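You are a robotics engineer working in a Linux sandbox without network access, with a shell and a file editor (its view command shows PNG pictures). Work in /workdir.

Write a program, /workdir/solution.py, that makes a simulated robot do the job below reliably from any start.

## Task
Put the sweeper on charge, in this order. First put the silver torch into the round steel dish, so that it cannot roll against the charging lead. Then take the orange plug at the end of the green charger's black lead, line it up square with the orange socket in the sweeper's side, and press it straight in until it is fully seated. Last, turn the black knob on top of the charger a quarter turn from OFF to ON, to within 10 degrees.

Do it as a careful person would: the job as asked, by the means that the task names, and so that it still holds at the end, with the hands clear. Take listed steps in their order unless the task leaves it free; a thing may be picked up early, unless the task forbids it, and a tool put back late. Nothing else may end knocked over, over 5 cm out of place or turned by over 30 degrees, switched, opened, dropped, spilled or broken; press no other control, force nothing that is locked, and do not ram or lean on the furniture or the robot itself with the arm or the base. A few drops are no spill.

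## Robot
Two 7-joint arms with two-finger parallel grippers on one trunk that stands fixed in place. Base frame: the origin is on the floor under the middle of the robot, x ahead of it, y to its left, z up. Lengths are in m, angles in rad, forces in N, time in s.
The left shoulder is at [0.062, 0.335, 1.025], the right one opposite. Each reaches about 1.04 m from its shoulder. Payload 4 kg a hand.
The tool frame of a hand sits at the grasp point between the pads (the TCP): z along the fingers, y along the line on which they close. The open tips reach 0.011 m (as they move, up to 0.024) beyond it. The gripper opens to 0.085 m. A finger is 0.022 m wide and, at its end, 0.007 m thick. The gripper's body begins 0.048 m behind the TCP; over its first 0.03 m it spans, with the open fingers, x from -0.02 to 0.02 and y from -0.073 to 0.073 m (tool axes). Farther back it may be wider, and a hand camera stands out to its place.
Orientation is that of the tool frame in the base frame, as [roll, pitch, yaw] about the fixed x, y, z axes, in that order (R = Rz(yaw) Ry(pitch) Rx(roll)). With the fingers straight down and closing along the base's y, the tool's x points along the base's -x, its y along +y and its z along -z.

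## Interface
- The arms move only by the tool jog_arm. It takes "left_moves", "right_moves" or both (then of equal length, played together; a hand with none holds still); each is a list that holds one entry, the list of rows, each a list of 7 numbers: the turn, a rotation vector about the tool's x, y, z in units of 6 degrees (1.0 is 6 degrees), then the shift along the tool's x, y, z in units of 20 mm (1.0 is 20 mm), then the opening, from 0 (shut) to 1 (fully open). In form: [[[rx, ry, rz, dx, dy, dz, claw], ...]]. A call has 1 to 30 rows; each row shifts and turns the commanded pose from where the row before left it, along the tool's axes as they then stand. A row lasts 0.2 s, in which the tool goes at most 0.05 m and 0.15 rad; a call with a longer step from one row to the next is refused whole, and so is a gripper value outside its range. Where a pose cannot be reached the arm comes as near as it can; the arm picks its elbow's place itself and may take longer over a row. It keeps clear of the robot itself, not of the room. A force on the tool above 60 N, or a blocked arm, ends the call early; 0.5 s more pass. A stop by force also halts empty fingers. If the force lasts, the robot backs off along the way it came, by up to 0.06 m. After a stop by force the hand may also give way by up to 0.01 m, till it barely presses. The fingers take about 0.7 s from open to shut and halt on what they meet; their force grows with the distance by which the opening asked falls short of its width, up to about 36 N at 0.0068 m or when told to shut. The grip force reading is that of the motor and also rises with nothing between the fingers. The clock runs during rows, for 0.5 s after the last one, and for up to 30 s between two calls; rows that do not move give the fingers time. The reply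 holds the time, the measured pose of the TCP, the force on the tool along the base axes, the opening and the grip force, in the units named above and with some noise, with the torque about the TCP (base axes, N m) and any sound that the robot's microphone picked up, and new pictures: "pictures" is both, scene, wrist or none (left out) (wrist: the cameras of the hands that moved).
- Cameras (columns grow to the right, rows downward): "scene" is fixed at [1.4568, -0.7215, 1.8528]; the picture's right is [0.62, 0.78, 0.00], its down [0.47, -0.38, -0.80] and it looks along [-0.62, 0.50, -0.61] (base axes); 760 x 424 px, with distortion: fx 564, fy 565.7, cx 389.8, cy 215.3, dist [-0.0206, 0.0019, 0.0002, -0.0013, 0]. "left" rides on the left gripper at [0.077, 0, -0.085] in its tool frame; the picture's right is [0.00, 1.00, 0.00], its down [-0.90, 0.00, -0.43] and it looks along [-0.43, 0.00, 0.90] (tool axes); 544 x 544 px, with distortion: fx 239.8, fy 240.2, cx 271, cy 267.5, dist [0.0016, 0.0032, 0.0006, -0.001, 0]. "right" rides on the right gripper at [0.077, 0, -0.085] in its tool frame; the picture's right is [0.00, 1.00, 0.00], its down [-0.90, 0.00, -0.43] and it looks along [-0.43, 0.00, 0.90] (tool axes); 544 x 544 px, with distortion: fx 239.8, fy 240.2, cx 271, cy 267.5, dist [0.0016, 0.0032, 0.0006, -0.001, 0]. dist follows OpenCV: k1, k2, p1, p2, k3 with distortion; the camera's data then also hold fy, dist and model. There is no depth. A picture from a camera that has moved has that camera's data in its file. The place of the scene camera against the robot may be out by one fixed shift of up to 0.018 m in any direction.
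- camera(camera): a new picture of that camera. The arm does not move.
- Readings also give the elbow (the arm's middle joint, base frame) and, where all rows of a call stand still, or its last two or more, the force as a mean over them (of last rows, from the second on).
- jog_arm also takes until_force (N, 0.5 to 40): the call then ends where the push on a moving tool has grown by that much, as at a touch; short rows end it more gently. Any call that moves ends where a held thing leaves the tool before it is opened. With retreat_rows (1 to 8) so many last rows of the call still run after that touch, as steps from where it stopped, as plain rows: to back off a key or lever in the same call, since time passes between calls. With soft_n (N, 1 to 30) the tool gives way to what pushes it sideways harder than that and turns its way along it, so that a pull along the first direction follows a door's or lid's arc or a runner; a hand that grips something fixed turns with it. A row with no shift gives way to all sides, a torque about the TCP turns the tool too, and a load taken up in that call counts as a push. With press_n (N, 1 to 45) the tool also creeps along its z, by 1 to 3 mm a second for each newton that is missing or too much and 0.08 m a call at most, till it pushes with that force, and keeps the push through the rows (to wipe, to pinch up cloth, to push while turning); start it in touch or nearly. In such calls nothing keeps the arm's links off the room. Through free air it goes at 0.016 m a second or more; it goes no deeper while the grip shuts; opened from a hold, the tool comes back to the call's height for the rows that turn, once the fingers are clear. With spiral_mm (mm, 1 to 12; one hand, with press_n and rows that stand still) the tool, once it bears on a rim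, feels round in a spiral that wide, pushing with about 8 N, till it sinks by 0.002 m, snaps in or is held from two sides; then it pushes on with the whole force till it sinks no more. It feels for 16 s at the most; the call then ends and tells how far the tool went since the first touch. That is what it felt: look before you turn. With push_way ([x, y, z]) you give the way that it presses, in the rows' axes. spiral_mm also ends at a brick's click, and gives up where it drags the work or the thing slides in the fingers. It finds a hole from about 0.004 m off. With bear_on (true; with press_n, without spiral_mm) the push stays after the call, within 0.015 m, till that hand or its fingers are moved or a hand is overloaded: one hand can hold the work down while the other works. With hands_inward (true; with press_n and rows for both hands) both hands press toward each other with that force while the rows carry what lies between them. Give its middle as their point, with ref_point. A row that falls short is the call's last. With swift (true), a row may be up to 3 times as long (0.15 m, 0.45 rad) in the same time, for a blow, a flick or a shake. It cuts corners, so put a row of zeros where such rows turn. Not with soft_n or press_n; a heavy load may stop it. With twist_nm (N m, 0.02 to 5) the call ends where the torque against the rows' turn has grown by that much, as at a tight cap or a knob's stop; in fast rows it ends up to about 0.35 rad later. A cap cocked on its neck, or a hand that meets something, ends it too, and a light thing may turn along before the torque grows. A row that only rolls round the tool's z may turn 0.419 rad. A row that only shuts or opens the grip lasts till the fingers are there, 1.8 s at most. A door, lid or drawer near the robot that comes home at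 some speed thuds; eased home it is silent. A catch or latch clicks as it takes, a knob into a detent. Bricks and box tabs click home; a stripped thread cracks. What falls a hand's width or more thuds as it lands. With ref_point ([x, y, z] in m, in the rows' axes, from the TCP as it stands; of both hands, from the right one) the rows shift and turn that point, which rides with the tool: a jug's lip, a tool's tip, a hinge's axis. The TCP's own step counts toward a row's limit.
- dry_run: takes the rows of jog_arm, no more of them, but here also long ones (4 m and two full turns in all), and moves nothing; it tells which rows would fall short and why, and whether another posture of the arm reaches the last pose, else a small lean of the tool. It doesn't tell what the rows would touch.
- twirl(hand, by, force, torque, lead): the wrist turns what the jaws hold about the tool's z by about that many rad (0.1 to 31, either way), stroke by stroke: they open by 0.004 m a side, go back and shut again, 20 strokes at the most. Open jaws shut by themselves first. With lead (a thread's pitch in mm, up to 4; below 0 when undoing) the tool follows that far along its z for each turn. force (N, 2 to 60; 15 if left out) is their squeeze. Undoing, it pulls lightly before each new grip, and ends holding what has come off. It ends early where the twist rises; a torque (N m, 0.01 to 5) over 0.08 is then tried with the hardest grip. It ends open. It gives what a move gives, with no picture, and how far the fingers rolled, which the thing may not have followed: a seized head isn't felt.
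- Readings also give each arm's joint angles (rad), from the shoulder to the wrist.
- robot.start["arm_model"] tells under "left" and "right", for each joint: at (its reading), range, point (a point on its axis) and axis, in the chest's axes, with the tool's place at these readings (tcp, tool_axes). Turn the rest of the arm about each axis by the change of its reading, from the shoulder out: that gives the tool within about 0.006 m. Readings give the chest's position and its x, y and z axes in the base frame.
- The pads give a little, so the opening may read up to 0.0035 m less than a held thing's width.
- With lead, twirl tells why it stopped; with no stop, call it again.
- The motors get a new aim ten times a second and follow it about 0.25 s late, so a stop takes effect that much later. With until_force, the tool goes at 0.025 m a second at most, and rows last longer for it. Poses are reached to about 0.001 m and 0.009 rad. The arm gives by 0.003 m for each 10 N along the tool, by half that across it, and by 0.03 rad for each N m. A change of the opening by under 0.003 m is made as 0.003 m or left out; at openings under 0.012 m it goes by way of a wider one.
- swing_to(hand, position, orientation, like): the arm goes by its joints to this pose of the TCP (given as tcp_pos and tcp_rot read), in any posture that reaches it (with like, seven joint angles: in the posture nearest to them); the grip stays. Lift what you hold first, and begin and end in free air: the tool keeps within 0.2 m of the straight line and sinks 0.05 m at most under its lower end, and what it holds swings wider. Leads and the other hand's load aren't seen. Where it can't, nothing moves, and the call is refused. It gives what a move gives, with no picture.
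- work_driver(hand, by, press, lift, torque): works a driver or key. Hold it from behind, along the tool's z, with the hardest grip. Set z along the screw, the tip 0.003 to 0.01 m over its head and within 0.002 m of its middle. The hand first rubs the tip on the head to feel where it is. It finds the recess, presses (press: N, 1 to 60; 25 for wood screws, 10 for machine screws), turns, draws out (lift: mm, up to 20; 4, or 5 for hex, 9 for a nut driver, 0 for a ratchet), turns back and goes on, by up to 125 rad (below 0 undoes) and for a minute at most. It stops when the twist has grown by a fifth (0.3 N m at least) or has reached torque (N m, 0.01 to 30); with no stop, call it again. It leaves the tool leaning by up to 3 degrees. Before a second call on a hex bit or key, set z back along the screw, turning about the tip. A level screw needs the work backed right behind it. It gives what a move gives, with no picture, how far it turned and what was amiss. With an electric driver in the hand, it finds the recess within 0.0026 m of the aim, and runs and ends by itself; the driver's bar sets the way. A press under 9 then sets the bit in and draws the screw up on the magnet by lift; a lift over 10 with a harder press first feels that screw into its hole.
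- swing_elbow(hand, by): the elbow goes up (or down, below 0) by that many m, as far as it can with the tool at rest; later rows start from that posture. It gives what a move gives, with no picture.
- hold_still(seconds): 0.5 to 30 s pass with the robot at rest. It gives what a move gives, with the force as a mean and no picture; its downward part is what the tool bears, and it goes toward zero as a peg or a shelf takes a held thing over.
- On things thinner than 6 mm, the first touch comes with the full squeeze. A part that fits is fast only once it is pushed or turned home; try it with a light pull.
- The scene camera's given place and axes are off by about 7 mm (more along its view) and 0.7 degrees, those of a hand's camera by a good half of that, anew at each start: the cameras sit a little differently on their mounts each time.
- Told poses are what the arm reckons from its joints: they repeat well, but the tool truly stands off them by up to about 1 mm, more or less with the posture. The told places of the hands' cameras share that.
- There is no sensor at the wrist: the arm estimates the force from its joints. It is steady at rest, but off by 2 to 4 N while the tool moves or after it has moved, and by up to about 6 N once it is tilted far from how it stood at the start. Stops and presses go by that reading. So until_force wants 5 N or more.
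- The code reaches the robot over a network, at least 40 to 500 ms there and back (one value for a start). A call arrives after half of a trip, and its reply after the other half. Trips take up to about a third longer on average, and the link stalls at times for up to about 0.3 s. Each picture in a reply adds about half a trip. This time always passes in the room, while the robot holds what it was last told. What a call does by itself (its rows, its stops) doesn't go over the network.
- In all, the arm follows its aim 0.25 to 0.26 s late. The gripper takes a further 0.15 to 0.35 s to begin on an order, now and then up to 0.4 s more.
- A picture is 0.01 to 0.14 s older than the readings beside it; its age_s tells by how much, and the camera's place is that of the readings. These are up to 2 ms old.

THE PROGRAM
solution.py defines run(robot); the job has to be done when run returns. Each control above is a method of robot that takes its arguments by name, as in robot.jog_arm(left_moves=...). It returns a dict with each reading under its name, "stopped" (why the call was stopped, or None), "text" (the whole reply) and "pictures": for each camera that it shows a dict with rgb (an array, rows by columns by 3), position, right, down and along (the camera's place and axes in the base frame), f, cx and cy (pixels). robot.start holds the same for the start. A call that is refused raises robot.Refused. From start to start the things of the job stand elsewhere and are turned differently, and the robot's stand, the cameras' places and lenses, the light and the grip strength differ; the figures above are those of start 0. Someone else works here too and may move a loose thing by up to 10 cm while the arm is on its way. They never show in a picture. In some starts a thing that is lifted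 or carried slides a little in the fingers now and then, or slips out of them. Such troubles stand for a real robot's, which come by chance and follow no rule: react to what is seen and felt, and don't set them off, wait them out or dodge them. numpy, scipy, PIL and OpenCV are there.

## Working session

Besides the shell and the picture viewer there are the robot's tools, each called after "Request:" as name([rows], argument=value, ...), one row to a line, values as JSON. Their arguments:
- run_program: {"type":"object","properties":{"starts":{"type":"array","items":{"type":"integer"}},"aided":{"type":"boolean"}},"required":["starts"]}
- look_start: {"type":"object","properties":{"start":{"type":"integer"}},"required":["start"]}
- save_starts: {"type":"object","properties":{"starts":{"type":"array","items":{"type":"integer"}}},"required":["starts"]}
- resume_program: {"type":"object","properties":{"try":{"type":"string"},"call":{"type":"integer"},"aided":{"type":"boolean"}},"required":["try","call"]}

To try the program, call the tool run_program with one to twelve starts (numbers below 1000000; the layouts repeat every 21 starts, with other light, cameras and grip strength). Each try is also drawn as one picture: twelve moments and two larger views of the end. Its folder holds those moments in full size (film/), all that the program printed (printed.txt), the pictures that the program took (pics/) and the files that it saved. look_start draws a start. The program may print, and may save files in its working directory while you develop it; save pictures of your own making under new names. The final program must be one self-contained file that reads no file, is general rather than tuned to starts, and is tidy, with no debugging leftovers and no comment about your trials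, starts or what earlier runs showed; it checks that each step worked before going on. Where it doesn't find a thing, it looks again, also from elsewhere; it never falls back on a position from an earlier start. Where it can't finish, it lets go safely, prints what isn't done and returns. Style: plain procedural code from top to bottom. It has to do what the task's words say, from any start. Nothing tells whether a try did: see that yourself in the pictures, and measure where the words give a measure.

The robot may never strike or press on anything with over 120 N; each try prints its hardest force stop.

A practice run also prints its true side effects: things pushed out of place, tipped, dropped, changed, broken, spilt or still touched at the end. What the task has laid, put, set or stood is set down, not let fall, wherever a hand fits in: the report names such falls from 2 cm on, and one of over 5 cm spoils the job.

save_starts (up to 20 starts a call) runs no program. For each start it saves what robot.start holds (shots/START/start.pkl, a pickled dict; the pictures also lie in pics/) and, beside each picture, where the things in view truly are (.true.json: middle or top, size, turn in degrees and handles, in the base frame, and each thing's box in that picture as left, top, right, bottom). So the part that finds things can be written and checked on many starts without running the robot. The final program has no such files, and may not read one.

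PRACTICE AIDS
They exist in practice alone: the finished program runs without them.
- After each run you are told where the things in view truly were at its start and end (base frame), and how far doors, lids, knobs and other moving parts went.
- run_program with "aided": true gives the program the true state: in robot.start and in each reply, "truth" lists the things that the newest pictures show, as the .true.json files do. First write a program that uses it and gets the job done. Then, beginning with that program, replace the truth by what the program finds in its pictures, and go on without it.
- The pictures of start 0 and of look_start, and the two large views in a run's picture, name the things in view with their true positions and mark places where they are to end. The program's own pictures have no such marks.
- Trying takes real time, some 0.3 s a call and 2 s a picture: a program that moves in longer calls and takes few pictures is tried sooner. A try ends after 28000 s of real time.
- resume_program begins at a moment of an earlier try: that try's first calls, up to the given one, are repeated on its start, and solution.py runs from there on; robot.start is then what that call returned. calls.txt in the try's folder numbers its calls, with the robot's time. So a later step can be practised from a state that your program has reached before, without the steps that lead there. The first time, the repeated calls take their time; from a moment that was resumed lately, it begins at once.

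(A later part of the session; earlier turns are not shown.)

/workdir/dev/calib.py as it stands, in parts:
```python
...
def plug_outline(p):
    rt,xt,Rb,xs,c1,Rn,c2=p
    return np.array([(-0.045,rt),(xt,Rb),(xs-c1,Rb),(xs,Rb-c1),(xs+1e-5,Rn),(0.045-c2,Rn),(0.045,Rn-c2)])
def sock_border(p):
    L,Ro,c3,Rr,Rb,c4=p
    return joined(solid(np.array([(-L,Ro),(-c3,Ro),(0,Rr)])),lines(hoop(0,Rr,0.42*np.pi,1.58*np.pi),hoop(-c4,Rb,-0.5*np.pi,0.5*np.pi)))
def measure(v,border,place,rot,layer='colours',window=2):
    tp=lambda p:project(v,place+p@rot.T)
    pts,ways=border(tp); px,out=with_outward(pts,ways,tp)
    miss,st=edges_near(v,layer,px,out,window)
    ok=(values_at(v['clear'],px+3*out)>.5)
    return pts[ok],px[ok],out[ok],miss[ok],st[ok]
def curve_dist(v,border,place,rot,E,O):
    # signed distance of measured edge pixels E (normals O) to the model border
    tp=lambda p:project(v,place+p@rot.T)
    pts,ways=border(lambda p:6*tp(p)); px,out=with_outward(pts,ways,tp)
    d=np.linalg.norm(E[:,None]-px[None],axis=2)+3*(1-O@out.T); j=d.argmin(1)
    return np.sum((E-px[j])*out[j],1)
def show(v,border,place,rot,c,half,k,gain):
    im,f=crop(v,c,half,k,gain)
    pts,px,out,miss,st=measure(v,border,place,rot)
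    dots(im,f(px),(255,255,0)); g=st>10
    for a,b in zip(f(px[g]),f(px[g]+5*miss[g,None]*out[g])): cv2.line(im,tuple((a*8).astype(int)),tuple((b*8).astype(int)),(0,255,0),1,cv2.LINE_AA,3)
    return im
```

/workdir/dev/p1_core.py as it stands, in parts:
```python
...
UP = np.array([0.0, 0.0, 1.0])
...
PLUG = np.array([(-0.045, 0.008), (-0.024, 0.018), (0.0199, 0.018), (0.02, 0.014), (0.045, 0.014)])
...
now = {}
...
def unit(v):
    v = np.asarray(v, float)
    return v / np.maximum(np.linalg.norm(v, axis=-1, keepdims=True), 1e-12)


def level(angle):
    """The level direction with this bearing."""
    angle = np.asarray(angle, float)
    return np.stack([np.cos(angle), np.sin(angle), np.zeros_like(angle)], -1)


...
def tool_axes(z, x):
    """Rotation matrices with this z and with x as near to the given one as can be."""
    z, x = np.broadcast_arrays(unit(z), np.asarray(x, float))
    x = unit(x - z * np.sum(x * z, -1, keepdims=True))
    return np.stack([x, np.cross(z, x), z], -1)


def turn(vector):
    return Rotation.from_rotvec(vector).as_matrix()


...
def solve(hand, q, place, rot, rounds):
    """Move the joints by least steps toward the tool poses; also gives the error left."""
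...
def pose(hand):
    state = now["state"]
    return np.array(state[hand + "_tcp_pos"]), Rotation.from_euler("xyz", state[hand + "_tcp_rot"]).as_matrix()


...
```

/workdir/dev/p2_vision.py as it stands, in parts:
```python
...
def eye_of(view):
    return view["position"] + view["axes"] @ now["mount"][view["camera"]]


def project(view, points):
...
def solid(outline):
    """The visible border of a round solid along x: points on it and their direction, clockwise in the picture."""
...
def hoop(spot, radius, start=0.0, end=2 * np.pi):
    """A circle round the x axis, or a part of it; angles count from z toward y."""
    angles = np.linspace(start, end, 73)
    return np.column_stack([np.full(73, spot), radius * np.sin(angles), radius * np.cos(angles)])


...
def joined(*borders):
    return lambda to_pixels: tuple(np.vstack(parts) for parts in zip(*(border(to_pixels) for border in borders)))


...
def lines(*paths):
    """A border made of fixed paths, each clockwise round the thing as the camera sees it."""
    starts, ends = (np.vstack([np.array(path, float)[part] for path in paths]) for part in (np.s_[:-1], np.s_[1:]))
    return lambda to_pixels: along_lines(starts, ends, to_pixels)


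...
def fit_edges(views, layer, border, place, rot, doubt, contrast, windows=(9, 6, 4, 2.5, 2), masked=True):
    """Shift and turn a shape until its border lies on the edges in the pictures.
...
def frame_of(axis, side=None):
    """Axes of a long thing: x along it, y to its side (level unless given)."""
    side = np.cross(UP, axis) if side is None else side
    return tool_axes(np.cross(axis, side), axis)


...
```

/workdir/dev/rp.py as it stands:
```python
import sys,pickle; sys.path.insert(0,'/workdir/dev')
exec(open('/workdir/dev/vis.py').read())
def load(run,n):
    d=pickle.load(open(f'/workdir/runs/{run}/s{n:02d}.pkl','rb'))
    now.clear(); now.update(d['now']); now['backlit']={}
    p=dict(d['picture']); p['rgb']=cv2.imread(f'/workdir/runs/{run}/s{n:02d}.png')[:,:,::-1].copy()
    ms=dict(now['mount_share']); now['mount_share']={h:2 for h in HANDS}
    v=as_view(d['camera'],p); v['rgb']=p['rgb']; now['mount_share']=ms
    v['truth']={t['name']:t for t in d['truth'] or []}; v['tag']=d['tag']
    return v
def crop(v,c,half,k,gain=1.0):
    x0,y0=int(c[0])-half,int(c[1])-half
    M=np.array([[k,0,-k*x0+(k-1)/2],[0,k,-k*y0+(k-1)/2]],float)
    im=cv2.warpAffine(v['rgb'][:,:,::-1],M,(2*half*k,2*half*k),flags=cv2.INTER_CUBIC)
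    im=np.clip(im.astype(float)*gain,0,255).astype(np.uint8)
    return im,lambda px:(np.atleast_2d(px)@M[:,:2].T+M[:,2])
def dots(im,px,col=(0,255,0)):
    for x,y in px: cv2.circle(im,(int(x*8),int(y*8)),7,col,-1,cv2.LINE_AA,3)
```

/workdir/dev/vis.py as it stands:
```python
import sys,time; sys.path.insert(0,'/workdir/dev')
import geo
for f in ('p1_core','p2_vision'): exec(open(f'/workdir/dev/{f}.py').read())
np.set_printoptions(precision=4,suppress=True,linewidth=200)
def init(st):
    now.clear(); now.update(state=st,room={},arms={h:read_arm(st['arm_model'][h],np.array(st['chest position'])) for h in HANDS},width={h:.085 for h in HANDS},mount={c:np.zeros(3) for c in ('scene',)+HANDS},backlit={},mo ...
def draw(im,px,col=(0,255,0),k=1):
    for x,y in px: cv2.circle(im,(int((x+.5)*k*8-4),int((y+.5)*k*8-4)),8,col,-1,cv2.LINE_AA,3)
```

View /tmp/o.png

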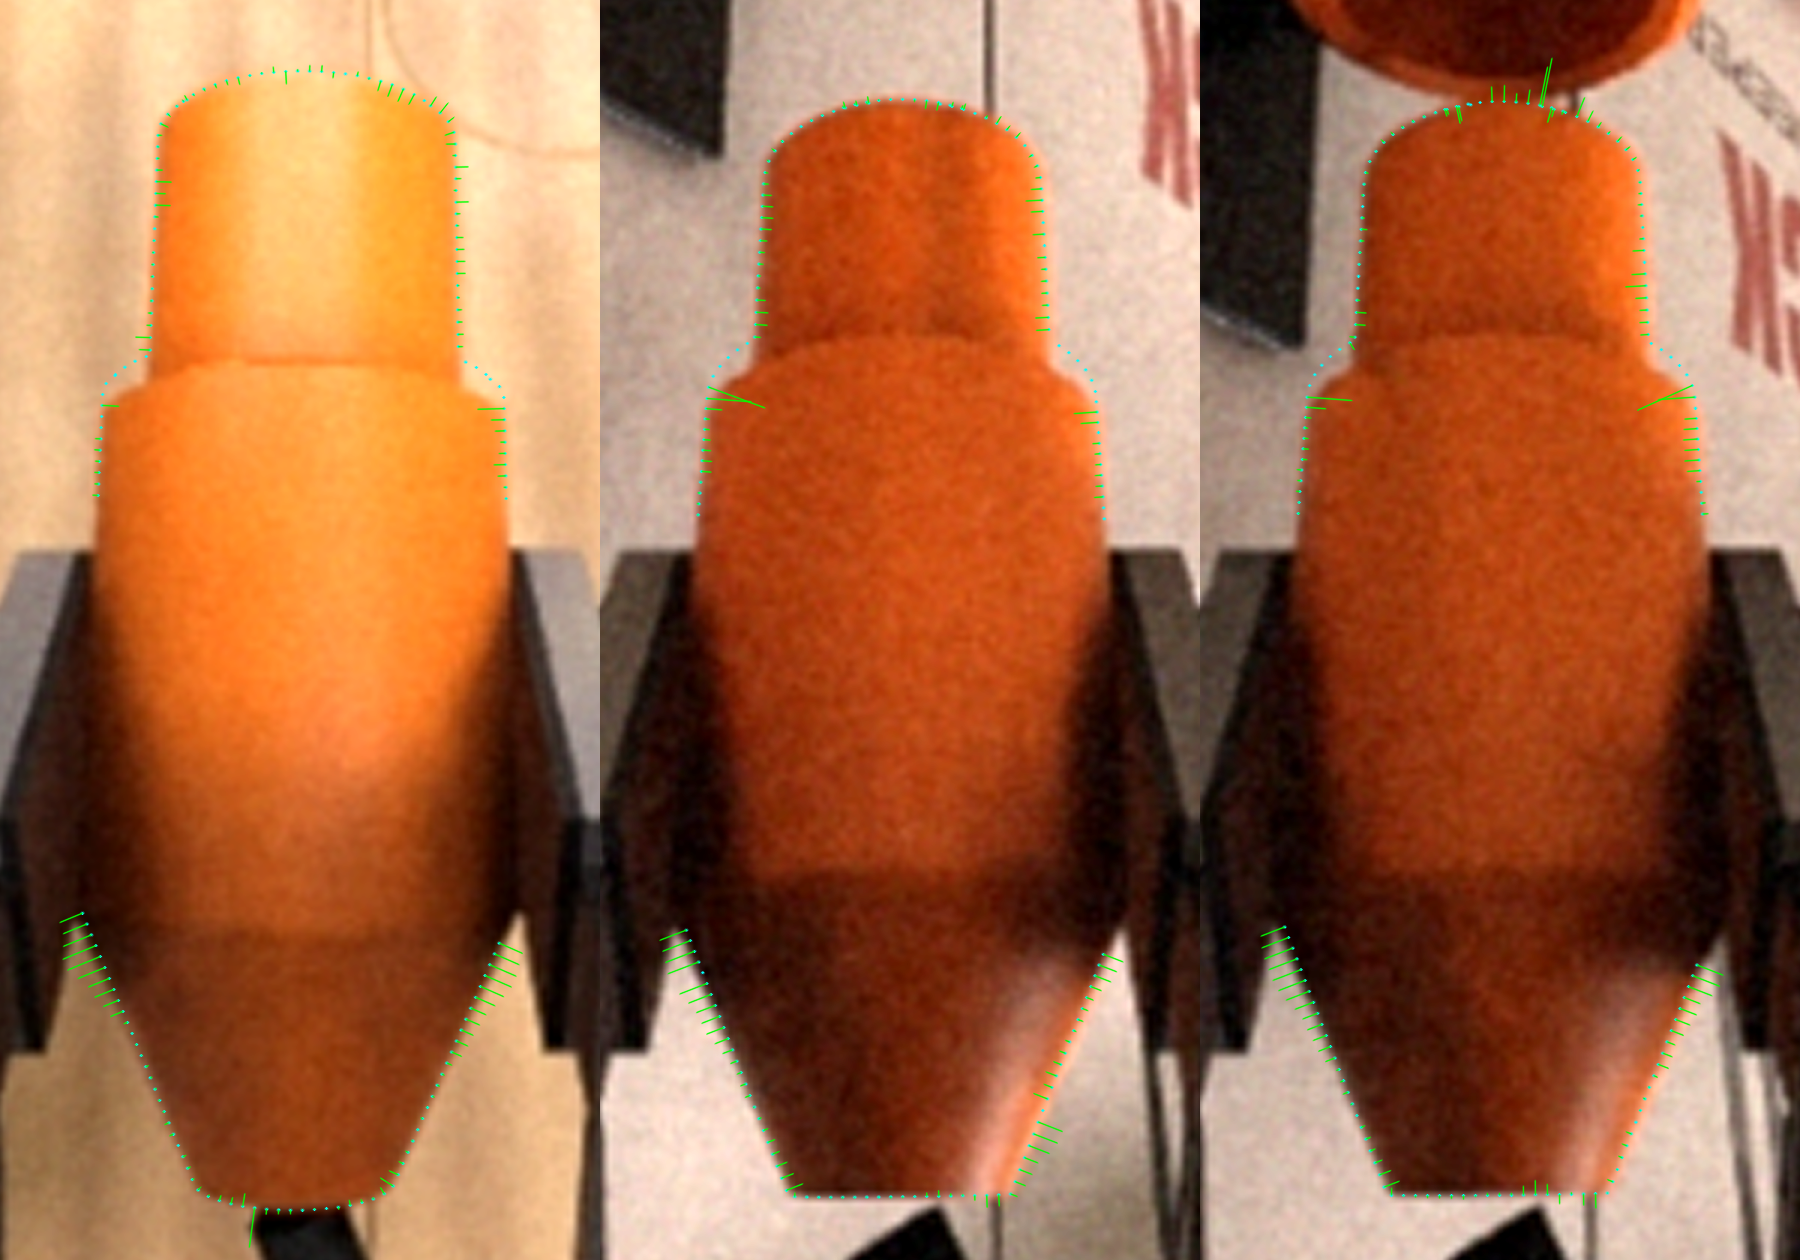

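```bash
cd /workdir; cat > /tmp/b.py <<'EOF'
exec(open('/workdir/dev/calib.py').read())
import copy
p=np.array([0.008,-0.025,0.018,0.0175,0.001,0.014,0.001])
data=[]
for n in (7,8,9,10,11):
    v=load('010_start2',n); place,rot=pose('left')
    if n<9: m=np.array([0.36,0.564,0.9183]); F=frame_of(level(np.pi/2))
    else:
        l=np.radians(40 if n==9 else 53); F=frame_of(rot@[np.cos(l),0,np.sin(l)],rot[:,1]); m=place+rot@[0.004 if n==9 else .007,0.0006,0.018]
    m,F,sh=fit_edges([v],'colours',solid(plug_outline(p)),m,F,[0.006,0.003,0.004 if n>8 else 0.0003,0,0.25 if n>8 else 0.001,0.02],25,(4,3,2.5,2,2))
    data.append([v,m,F,n])
for it in range(3):
    obs=[]
    for v,m,F,n in data:
        pts,px,out,miss,st=measure(v,solid(plug_outline(p)),m,F); g=st>12
        obs.append((px[g]+miss[g,None]*out[g],out[g]))
    def res(x):
        r=[]; b=solid(plug_outline(x[:7]/1000))
        for i,((v,m,F,n),(E,O)) in enumerate(zip(data,obs)):
            c=x[7+5*i:12+5*i]; mm=m+F@c[:3]/1000; FF=F@turn([0,c[3]/50,c[4]/50])
            r.append(curve_dist(v,b,mm,FF,E,O))
            t=v['truth']['orange charge plug']
            r.append([(mm[2]-t['centre'][2])*1000*1.0,(np.degrees(np.arccos(FF[2,0]*(-1 if n>9 else 1)))-t['tilt'])*1.0*(-1 if n==9 else 1) if n!=9 else 0])
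        return np.concatenate(r)
    x=np.r_[p*1000,np.zeros(5*len(data))]
    for k in range(2):
        r0=res(x); J=np.array([(res(x+0.05*e)-r0)/0.05 for e in np.eye(len(x))]).T
        w=1/(1+(r0/0.4)**2); x=x-np.linalg.solve(J.T*w@J+0.05*np.eye(len(x)),J.T*w@r0)
    p=x[:7]/1000; print(p*1000,np.median(np.abs(res(x))),np.sqrt(np.diag(np.linalg.inv(J.T*w@J+0.05*np.eye(len(x))))[:7])*0.3)
    for i,d in enumerate(data):
        c=x[7+5*i:12+5*i]; d[1]=d[1]+d[2]@c[:3]/1000; d[2]=d[2]@turn([0,c[3]/50,c[4]/50])
for v,m,F,n in data:
    t=v['truth']['orange charge plug']; print(n,(m-t['centre'])*1000,np.degrees(np.arccos(-F[2,0])),t['tilt'])
ims=[show(v,solid(plug_outline(p)),m,F,project(v,m),105 if n>8 else 70,6 if n>8 else 9,1.2 if n<10 else 2)[:,330:930] for v,m,F,n in data[1:4]]
cv2.imwrite('/tmp/o.png',np.hstack(ims))
EOF
time python3 /tmp/b.py
```

```text
[  7.7591 -25.1529  18.0292  17.9425   1.1632  14.0614   0.352 ] 0.11662888007778947 [0.0354 0.0725 0.0236 0.1752 0.1827 0.0231 0.1168]
[  7.7393 -25.1662  18.0306  18.21     1.4267  14.0616   0.2648] 0.10902002612697273 [0.0346 0.0728 0.0236 0.2205 0.2304 0.0237 0.1214]
[  7.74   -25.1657  18.0323  18.2528   1.4697  14.0631   0.2872] 0.10670553227640418 [0.0355 0.0724 0.0239 0.215  0.2289 0.0239 0.1224]
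7 [-0.1776 -0.6593  0.0149] 90.12903308891937 90
8 [-0.0464 -1.3993  0.4443] 90.08262617451012 90
9 [-0.0087 -1.4783 -0.152 ] 92.50701993885431 91
10 [-0.3668 -1.2768 -0.8606] 12.900719144920107 13
11 [-0.4305 -2.0015 -0.7564] 8.099199368336025 8
real	0m21.740s
user	0m21.787s
sys	0m0.180s
```

View /tmp/o.png

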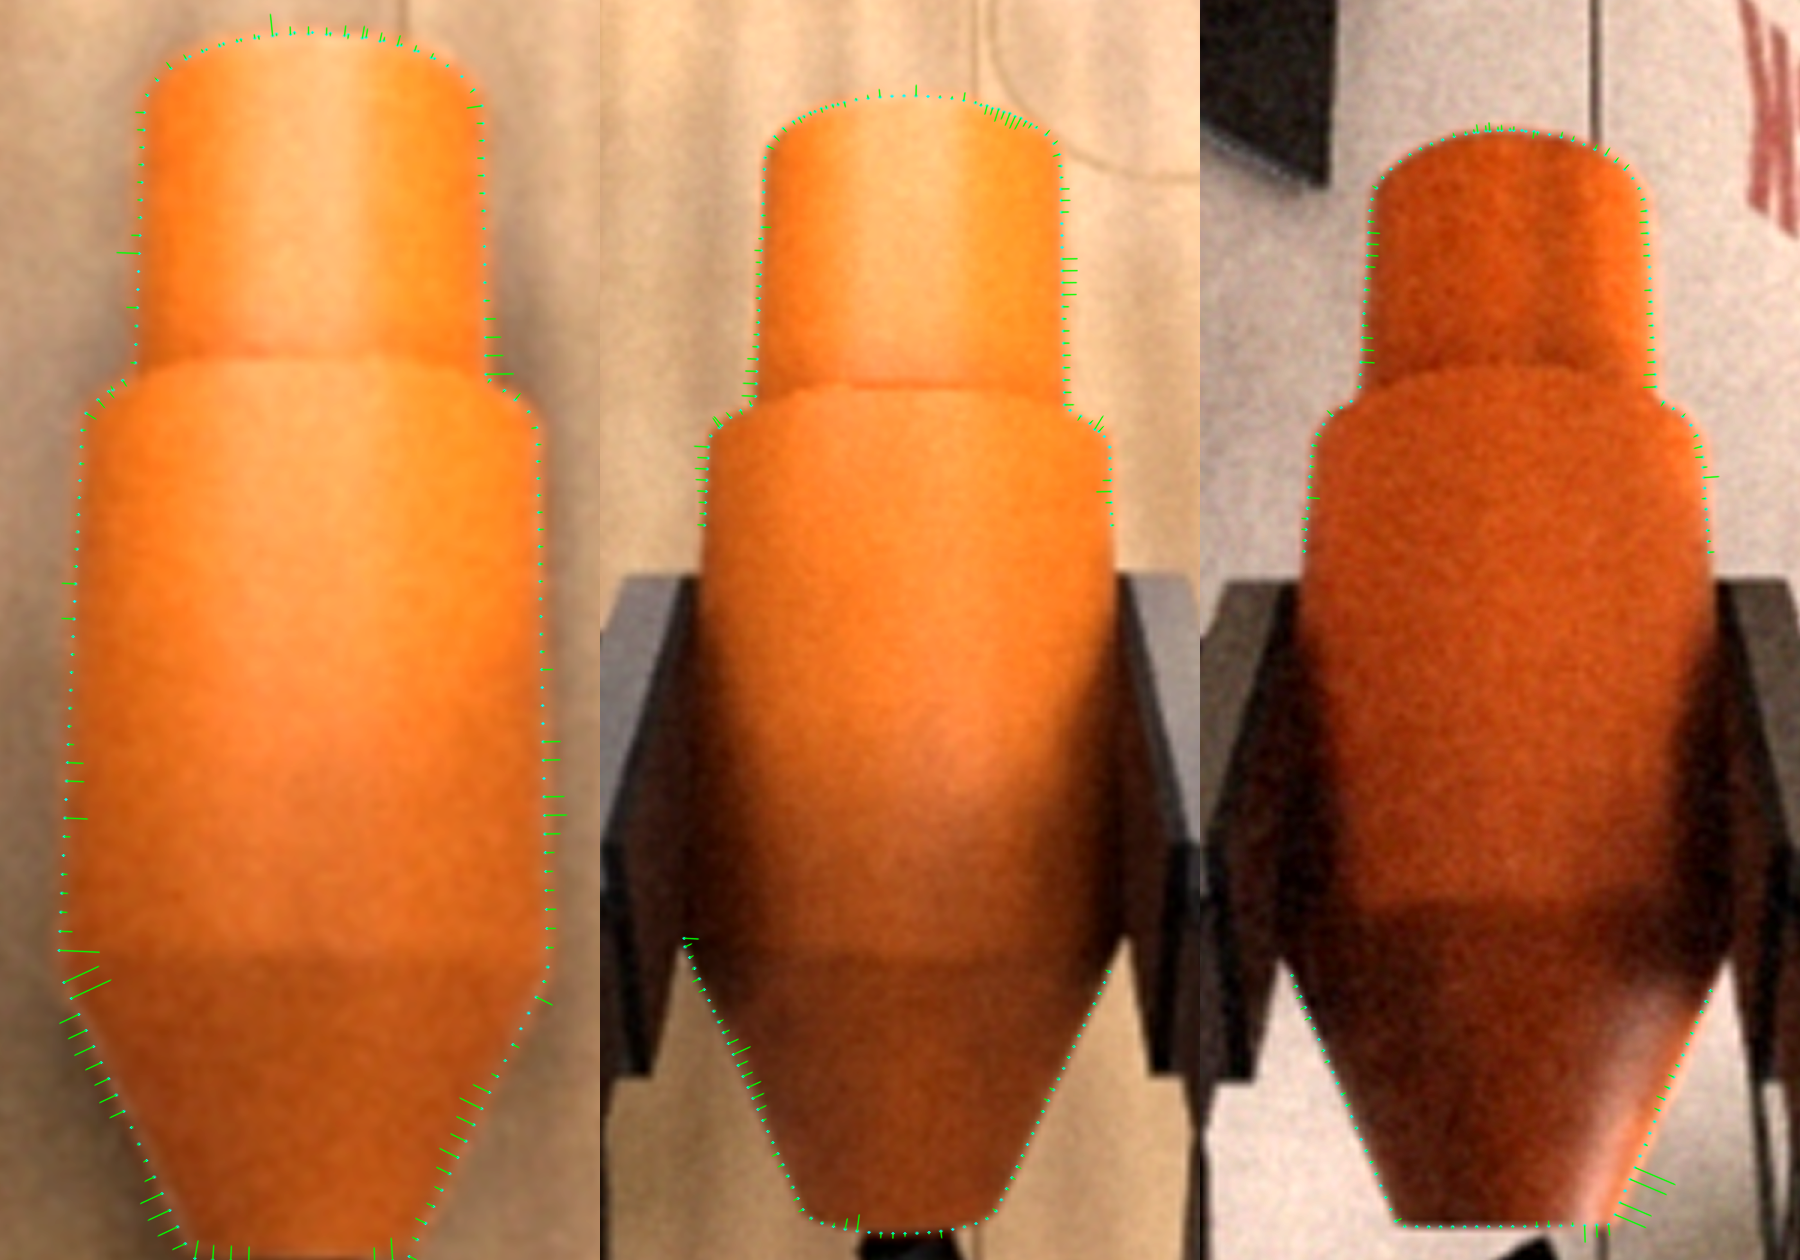

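```bash
cd /workdir; sed -i 's/^PLUG = .*/PLUG = np.array([(-0.045, 0.0078), (-0.0251, 0.018), (0.0168, 0.018), (0.0183, 0.0165), (0.0184, 0.014), (0.045, 0.014)])/' dev/p1_core.py
cat > /tmp/b.py <<'EOF'
exec(open('/workdir/dev/calib.py').read())
p=np.array([0.03,0.0207,0.002,0.0182,0.0158,0.002])
views=[]
for n in (10,11,12):
    v=load('010_start2',n); place,rot=pose('left')
    l=np.radians(53); F=frame_of(rot@[np.cos(l),0,np.sin(l)],rot[:,1]); m=place+rot@[.007,0.0006,0.018]
    m,F,sh=fit_edges([v],'colours',solid(PLUG),m,F,[0.006,0.003,0.004,0,0.25,0.02],25,(4,3,2.5,2,2))
    print(n,(m-place)@rot,np.degrees(np.arcsin((F[:,0]@rot)[2])),sh,(m-v['truth']['orange charge plug']['centre'])*1000)
    hull=cv2.convexHull(project(v,m+np.vstack([hoop(a,b+0.001) for a,b in PLUG*[1.02,1]])@F.T).astype(np.int32)); cv2.fillConvexPoly(v['clear'],hull,0)
    views.append(v)
rim=np.array([0.064,0.6735,0.870]); away=unit((rim-eye_of(views[0]))*[1,1,0]); R=tool_axes(away,UP)
rim,_,sh=fit_edges(views,'redness',solid(np.array([(-.03,.0207),(-.002,.0207),(0,.0182)])),rim,R,[.003,.005,.005,0,0,0],20); print(rim,sh)
for it in range(5):
    obs=[]
    for v in views:
        pts,px,out,miss,st=measure(v,sock_border(p),rim,R,window=3 if it<2 else 2); g=st>12
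        obs.append((px[g]+miss[g,None]*out[g],out[g]))
    def res(x):
        b=sock_border(x[:6]/1000)
        return np.concatenate([curve_dist(v,b,rim+x[6:]/1000,R,E,O) for v,(E,O) in zip(views,obs)])
    x=np.r_[p*1000,np.zeros(3)]
    for k in range(2):
        r0=res(x); J=np.array([(res(x+0.05*e)-r0)/0.05 for e in np.eye(len(x))]).T
        w=1/(1+(r0/0.5)**2); x=x-np.linalg.solve(J.T*w@J+0.05*np.eye(len(x)),J.T*w@r0)
    p=x[:6]/1000; rim=rim+x[6:]/1000; print(p*1000,rim,np.median(np.abs(res(x))),np.sqrt(np.diag(np.linalg.inv(J.T*w@J+0.05*np.eye(len(x)))))*0.3)
ims=[show(v,sock_border(p),rim,R,project(v,rim-0.012*UP),60,8,1.8)[:,150:810] for v in views]
cv2.imwrite('/tmp/o.png',np.hstack(ims))
EOF
time python3 /tmp/b.py
```

```text
10 [0.0065 0.0004 0.0181] 53.57533978330446 0.9425245 [-0.4061 -1.2472 -0.8366]
11 [0.0067 0.0005 0.0181] 54.189908469551575 0.95744306 [-0.4423 -1.9782 -0.7564]
12 [0.0063 0.     0.0185] 53.99973186896265 0.9668311 [-0.5573 -1.0607 -0.8615]
[0.0685 0.6709 0.8741] 0.7994429
[30.5849 20.5354  2.6507 17.9345 15.7046  1.7706] [0.0675 0.6713 0.874 ] 0.7458877923982297 [0.1026 0.0678 0.0607 0.0583 0.0934 0.0905 0.3146 0.2312 0.294 ]
[30.6164 20.4999  2.6812 17.8714 15.6971  1.746 ] [0.0675 0.6713 0.8741] 0.18282313482724732 [0.0445 0.0164 0.0122 0.0215 0.0785 0.0975 0.0307 0.0174 0.0331]
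[30.5991 20.5015  2.7722 17.8616 15.7362  1.8084] [0.0675 0.6713 0.8741] 0.18205369805423033 [0.0509 0.023  0.0745 0.0293 0.0794 0.0942 0.0577 0.0496 0.0435]
[30.5862 20.4876  2.8556 17.8543 15.69    1.7822] [0.0676 0.6712 0.8741] 0.19033387284624279 [0.0663 0.0393 0.0761 0.0259 0.0811 0.09   0.1913 0.1376 0.1882]
[30.5682 20.4754  2.8471 17.8442 15.7127  1.8031] [0.0676 0.6712 0.8742] 0.19030084166583816 [0.0512 0.024  0.0798 0.0303 0.0786 0.0951 0.0593 0.0502 0.0442]
real	0m3.010s
user	0m3.148s
sys	0m0.084s
```

View /tmp/o.png

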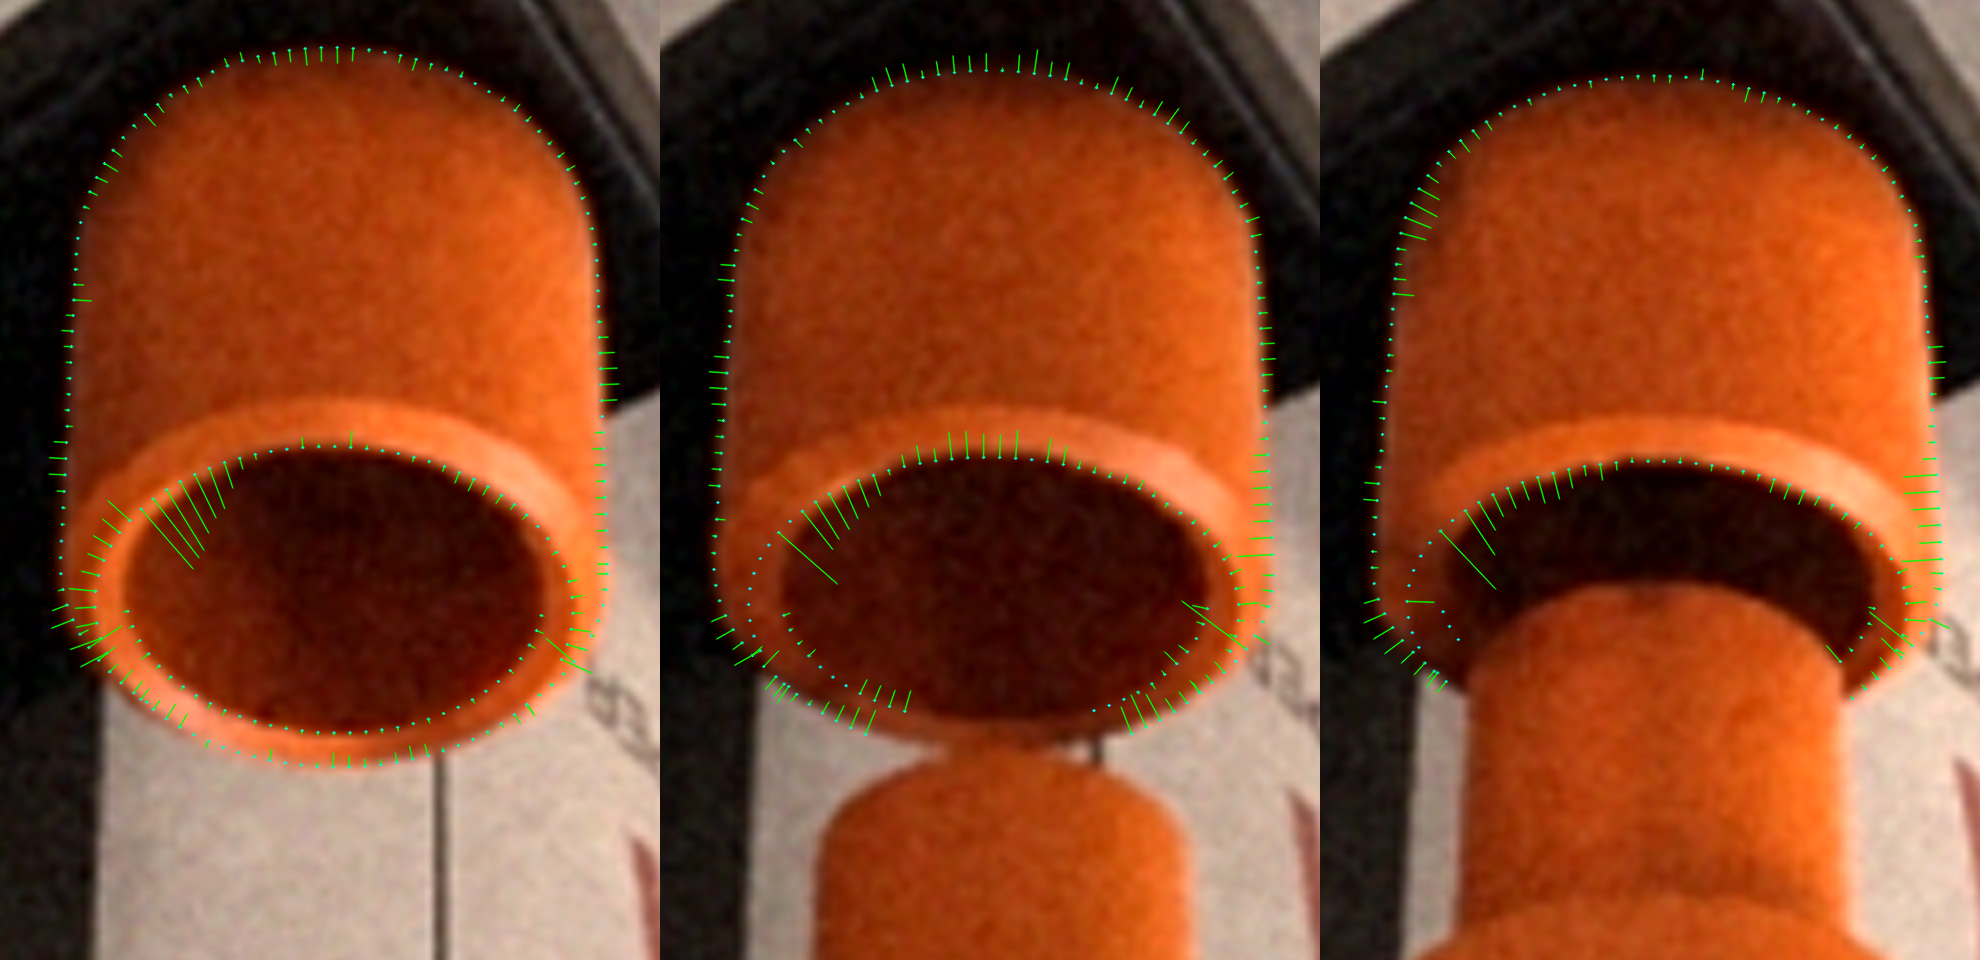

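```bash
cd /workdir; cat > /tmp/b.py <<'EOF'
exec(open('/workdir/dev/calib.py').read())
p=np.array([30.57,20.48,2.8,17.85,15.7,1.8])/1000
def sock_border(p):
    L,Ro,c3,Rr,Rb,c4=p
    return joined(solid(np.array([(-L,Ro),(-c3,Ro),(0,Rr)])),lines(hoop(0,Rr,0.75*np.pi,1.25*np.pi),hoop(-c4,Rb,-0.6*np.pi,0.6*np.pi)))
views=[]
for n in (10,11,12):
    v=load('010_start2',n); place,rot=pose('left')
    l=np.radians(53); F=frame_of(rot@[np.cos(l),0,np.sin(l)],rot[:,1]); m=place+rot@[.007,0.0006,0.018]
    m,F,sh=fit_edges([v],'colours',solid(PLUG),m,F,[0.006,0.003,0.004,0,0.25,0.02],25,(4,3,2.5,2,2))
    hull=cv2.convexHull(project(v,m+np.vstack([hoop(a,b+0.001) for a,b in PLUG*[1.02,1]])@F.T).astype(np.int32)); cv2.fillConvexPoly(v['clear'],hull,0)
    views.append(v); print(eye_of(v))
rim0=np.array([0.0675,0.6713,0.874]); away=unit((rim0-eye_of(views[0]))*[1,1,0]); R=tool_axes(away,UP)
for s in (1,1.02,1.04,1.06):
    print(s)
    for v in views:
        g=eye_of(v)+(rim0-eye_of(v))*s
        rim,_,sh=fit_edges([v],'colours',sock_border(p*s),g,R,[.005,.005,.005,0,0,0],20,(3,2,2,2)); print('  ',rim,sh)
    rim,_,sh=fit_edges(views,'colours',sock_border(p*s),rim,R,[.005,.005,.005,0,0,0],20,(4,3,2,2,2)); print('  all',rim,sh)
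EOF
time python3 /tmp/b.py; ls runs/007_start0/pics runs/008_start0/pics runs/009_start0/pics | grep png | tr '\n' ' '
```

```text
[0.1671 0.5977 0.97  ]
[0.163  0.6013 0.9598]
[0.161  0.6026 0.9535]
1
   [0.0675 0.6712 0.8741] 0.9593909
   [0.0676 0.6712 0.8739] 0.9198283
   [0.0676 0.6712 0.8742] 0.9435793
  all [0.0676 0.6712 0.8741] 0.94282633
1.02
   [0.0655 0.6727 0.8722] 0.9593909
   [0.0657 0.6726 0.8721] 0.91982824
   [0.0657 0.6726 0.8726] 0.9435772
  all [0.0656 0.6727 0.8722] 0.9448364
1.04
   [0.0635 0.6742 0.8703] 0.9593909
   [0.0638 0.674  0.8704] 0.9198281
   [0.0638 0.674  0.871 ] 0.9435749
  all [0.0636 0.6741 0.8704] 0.93079764
1.06
   [0.0615 0.6757 0.8683] 0.9593909
   [0.0619 0.6754 0.8687] 0.9198281
   [0.062  0.6753 0.8694] 0.94357276
  all [0.0617 0.6756 0.8685] 0.9247817
051_scene.png 057_left.png 084_left.png 052_scene.png 059_left.png 061_left.png 068_left.png 070_left.png 076_left.png 078_left.png 052_scene.png 060_left.png 073_left.png 080_left.png 099_left.png 
real	0m0.753s
user	0m0.901s
sys	0m0.052s
```

```bash
cd /workdir; cat > /tmp/a.py <<'EOF'
exec(open('/workdir/dev/rp.py').read())
rows=[]
for run in ('010_start0','010_start2'):
    ims=[]
    for n in (1,6):
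        v=load(run,n); c=project(v,now['dish'])
        im,f=crop(v,c,90,3,1); ims.append(im)
    v['rgb']=np.dstack([np.clip((v['silver']+1)*127,0,255)]*3).astype(np.uint8); ims.append(crop(v,c,90,3,1)[0])
    rows.append(np.hstack(ims))
cv2.imwrite('/tmp/o.png',np.vstack(rows))
EOF
python3 /tmp/a.py
```

```text
(no output)
```

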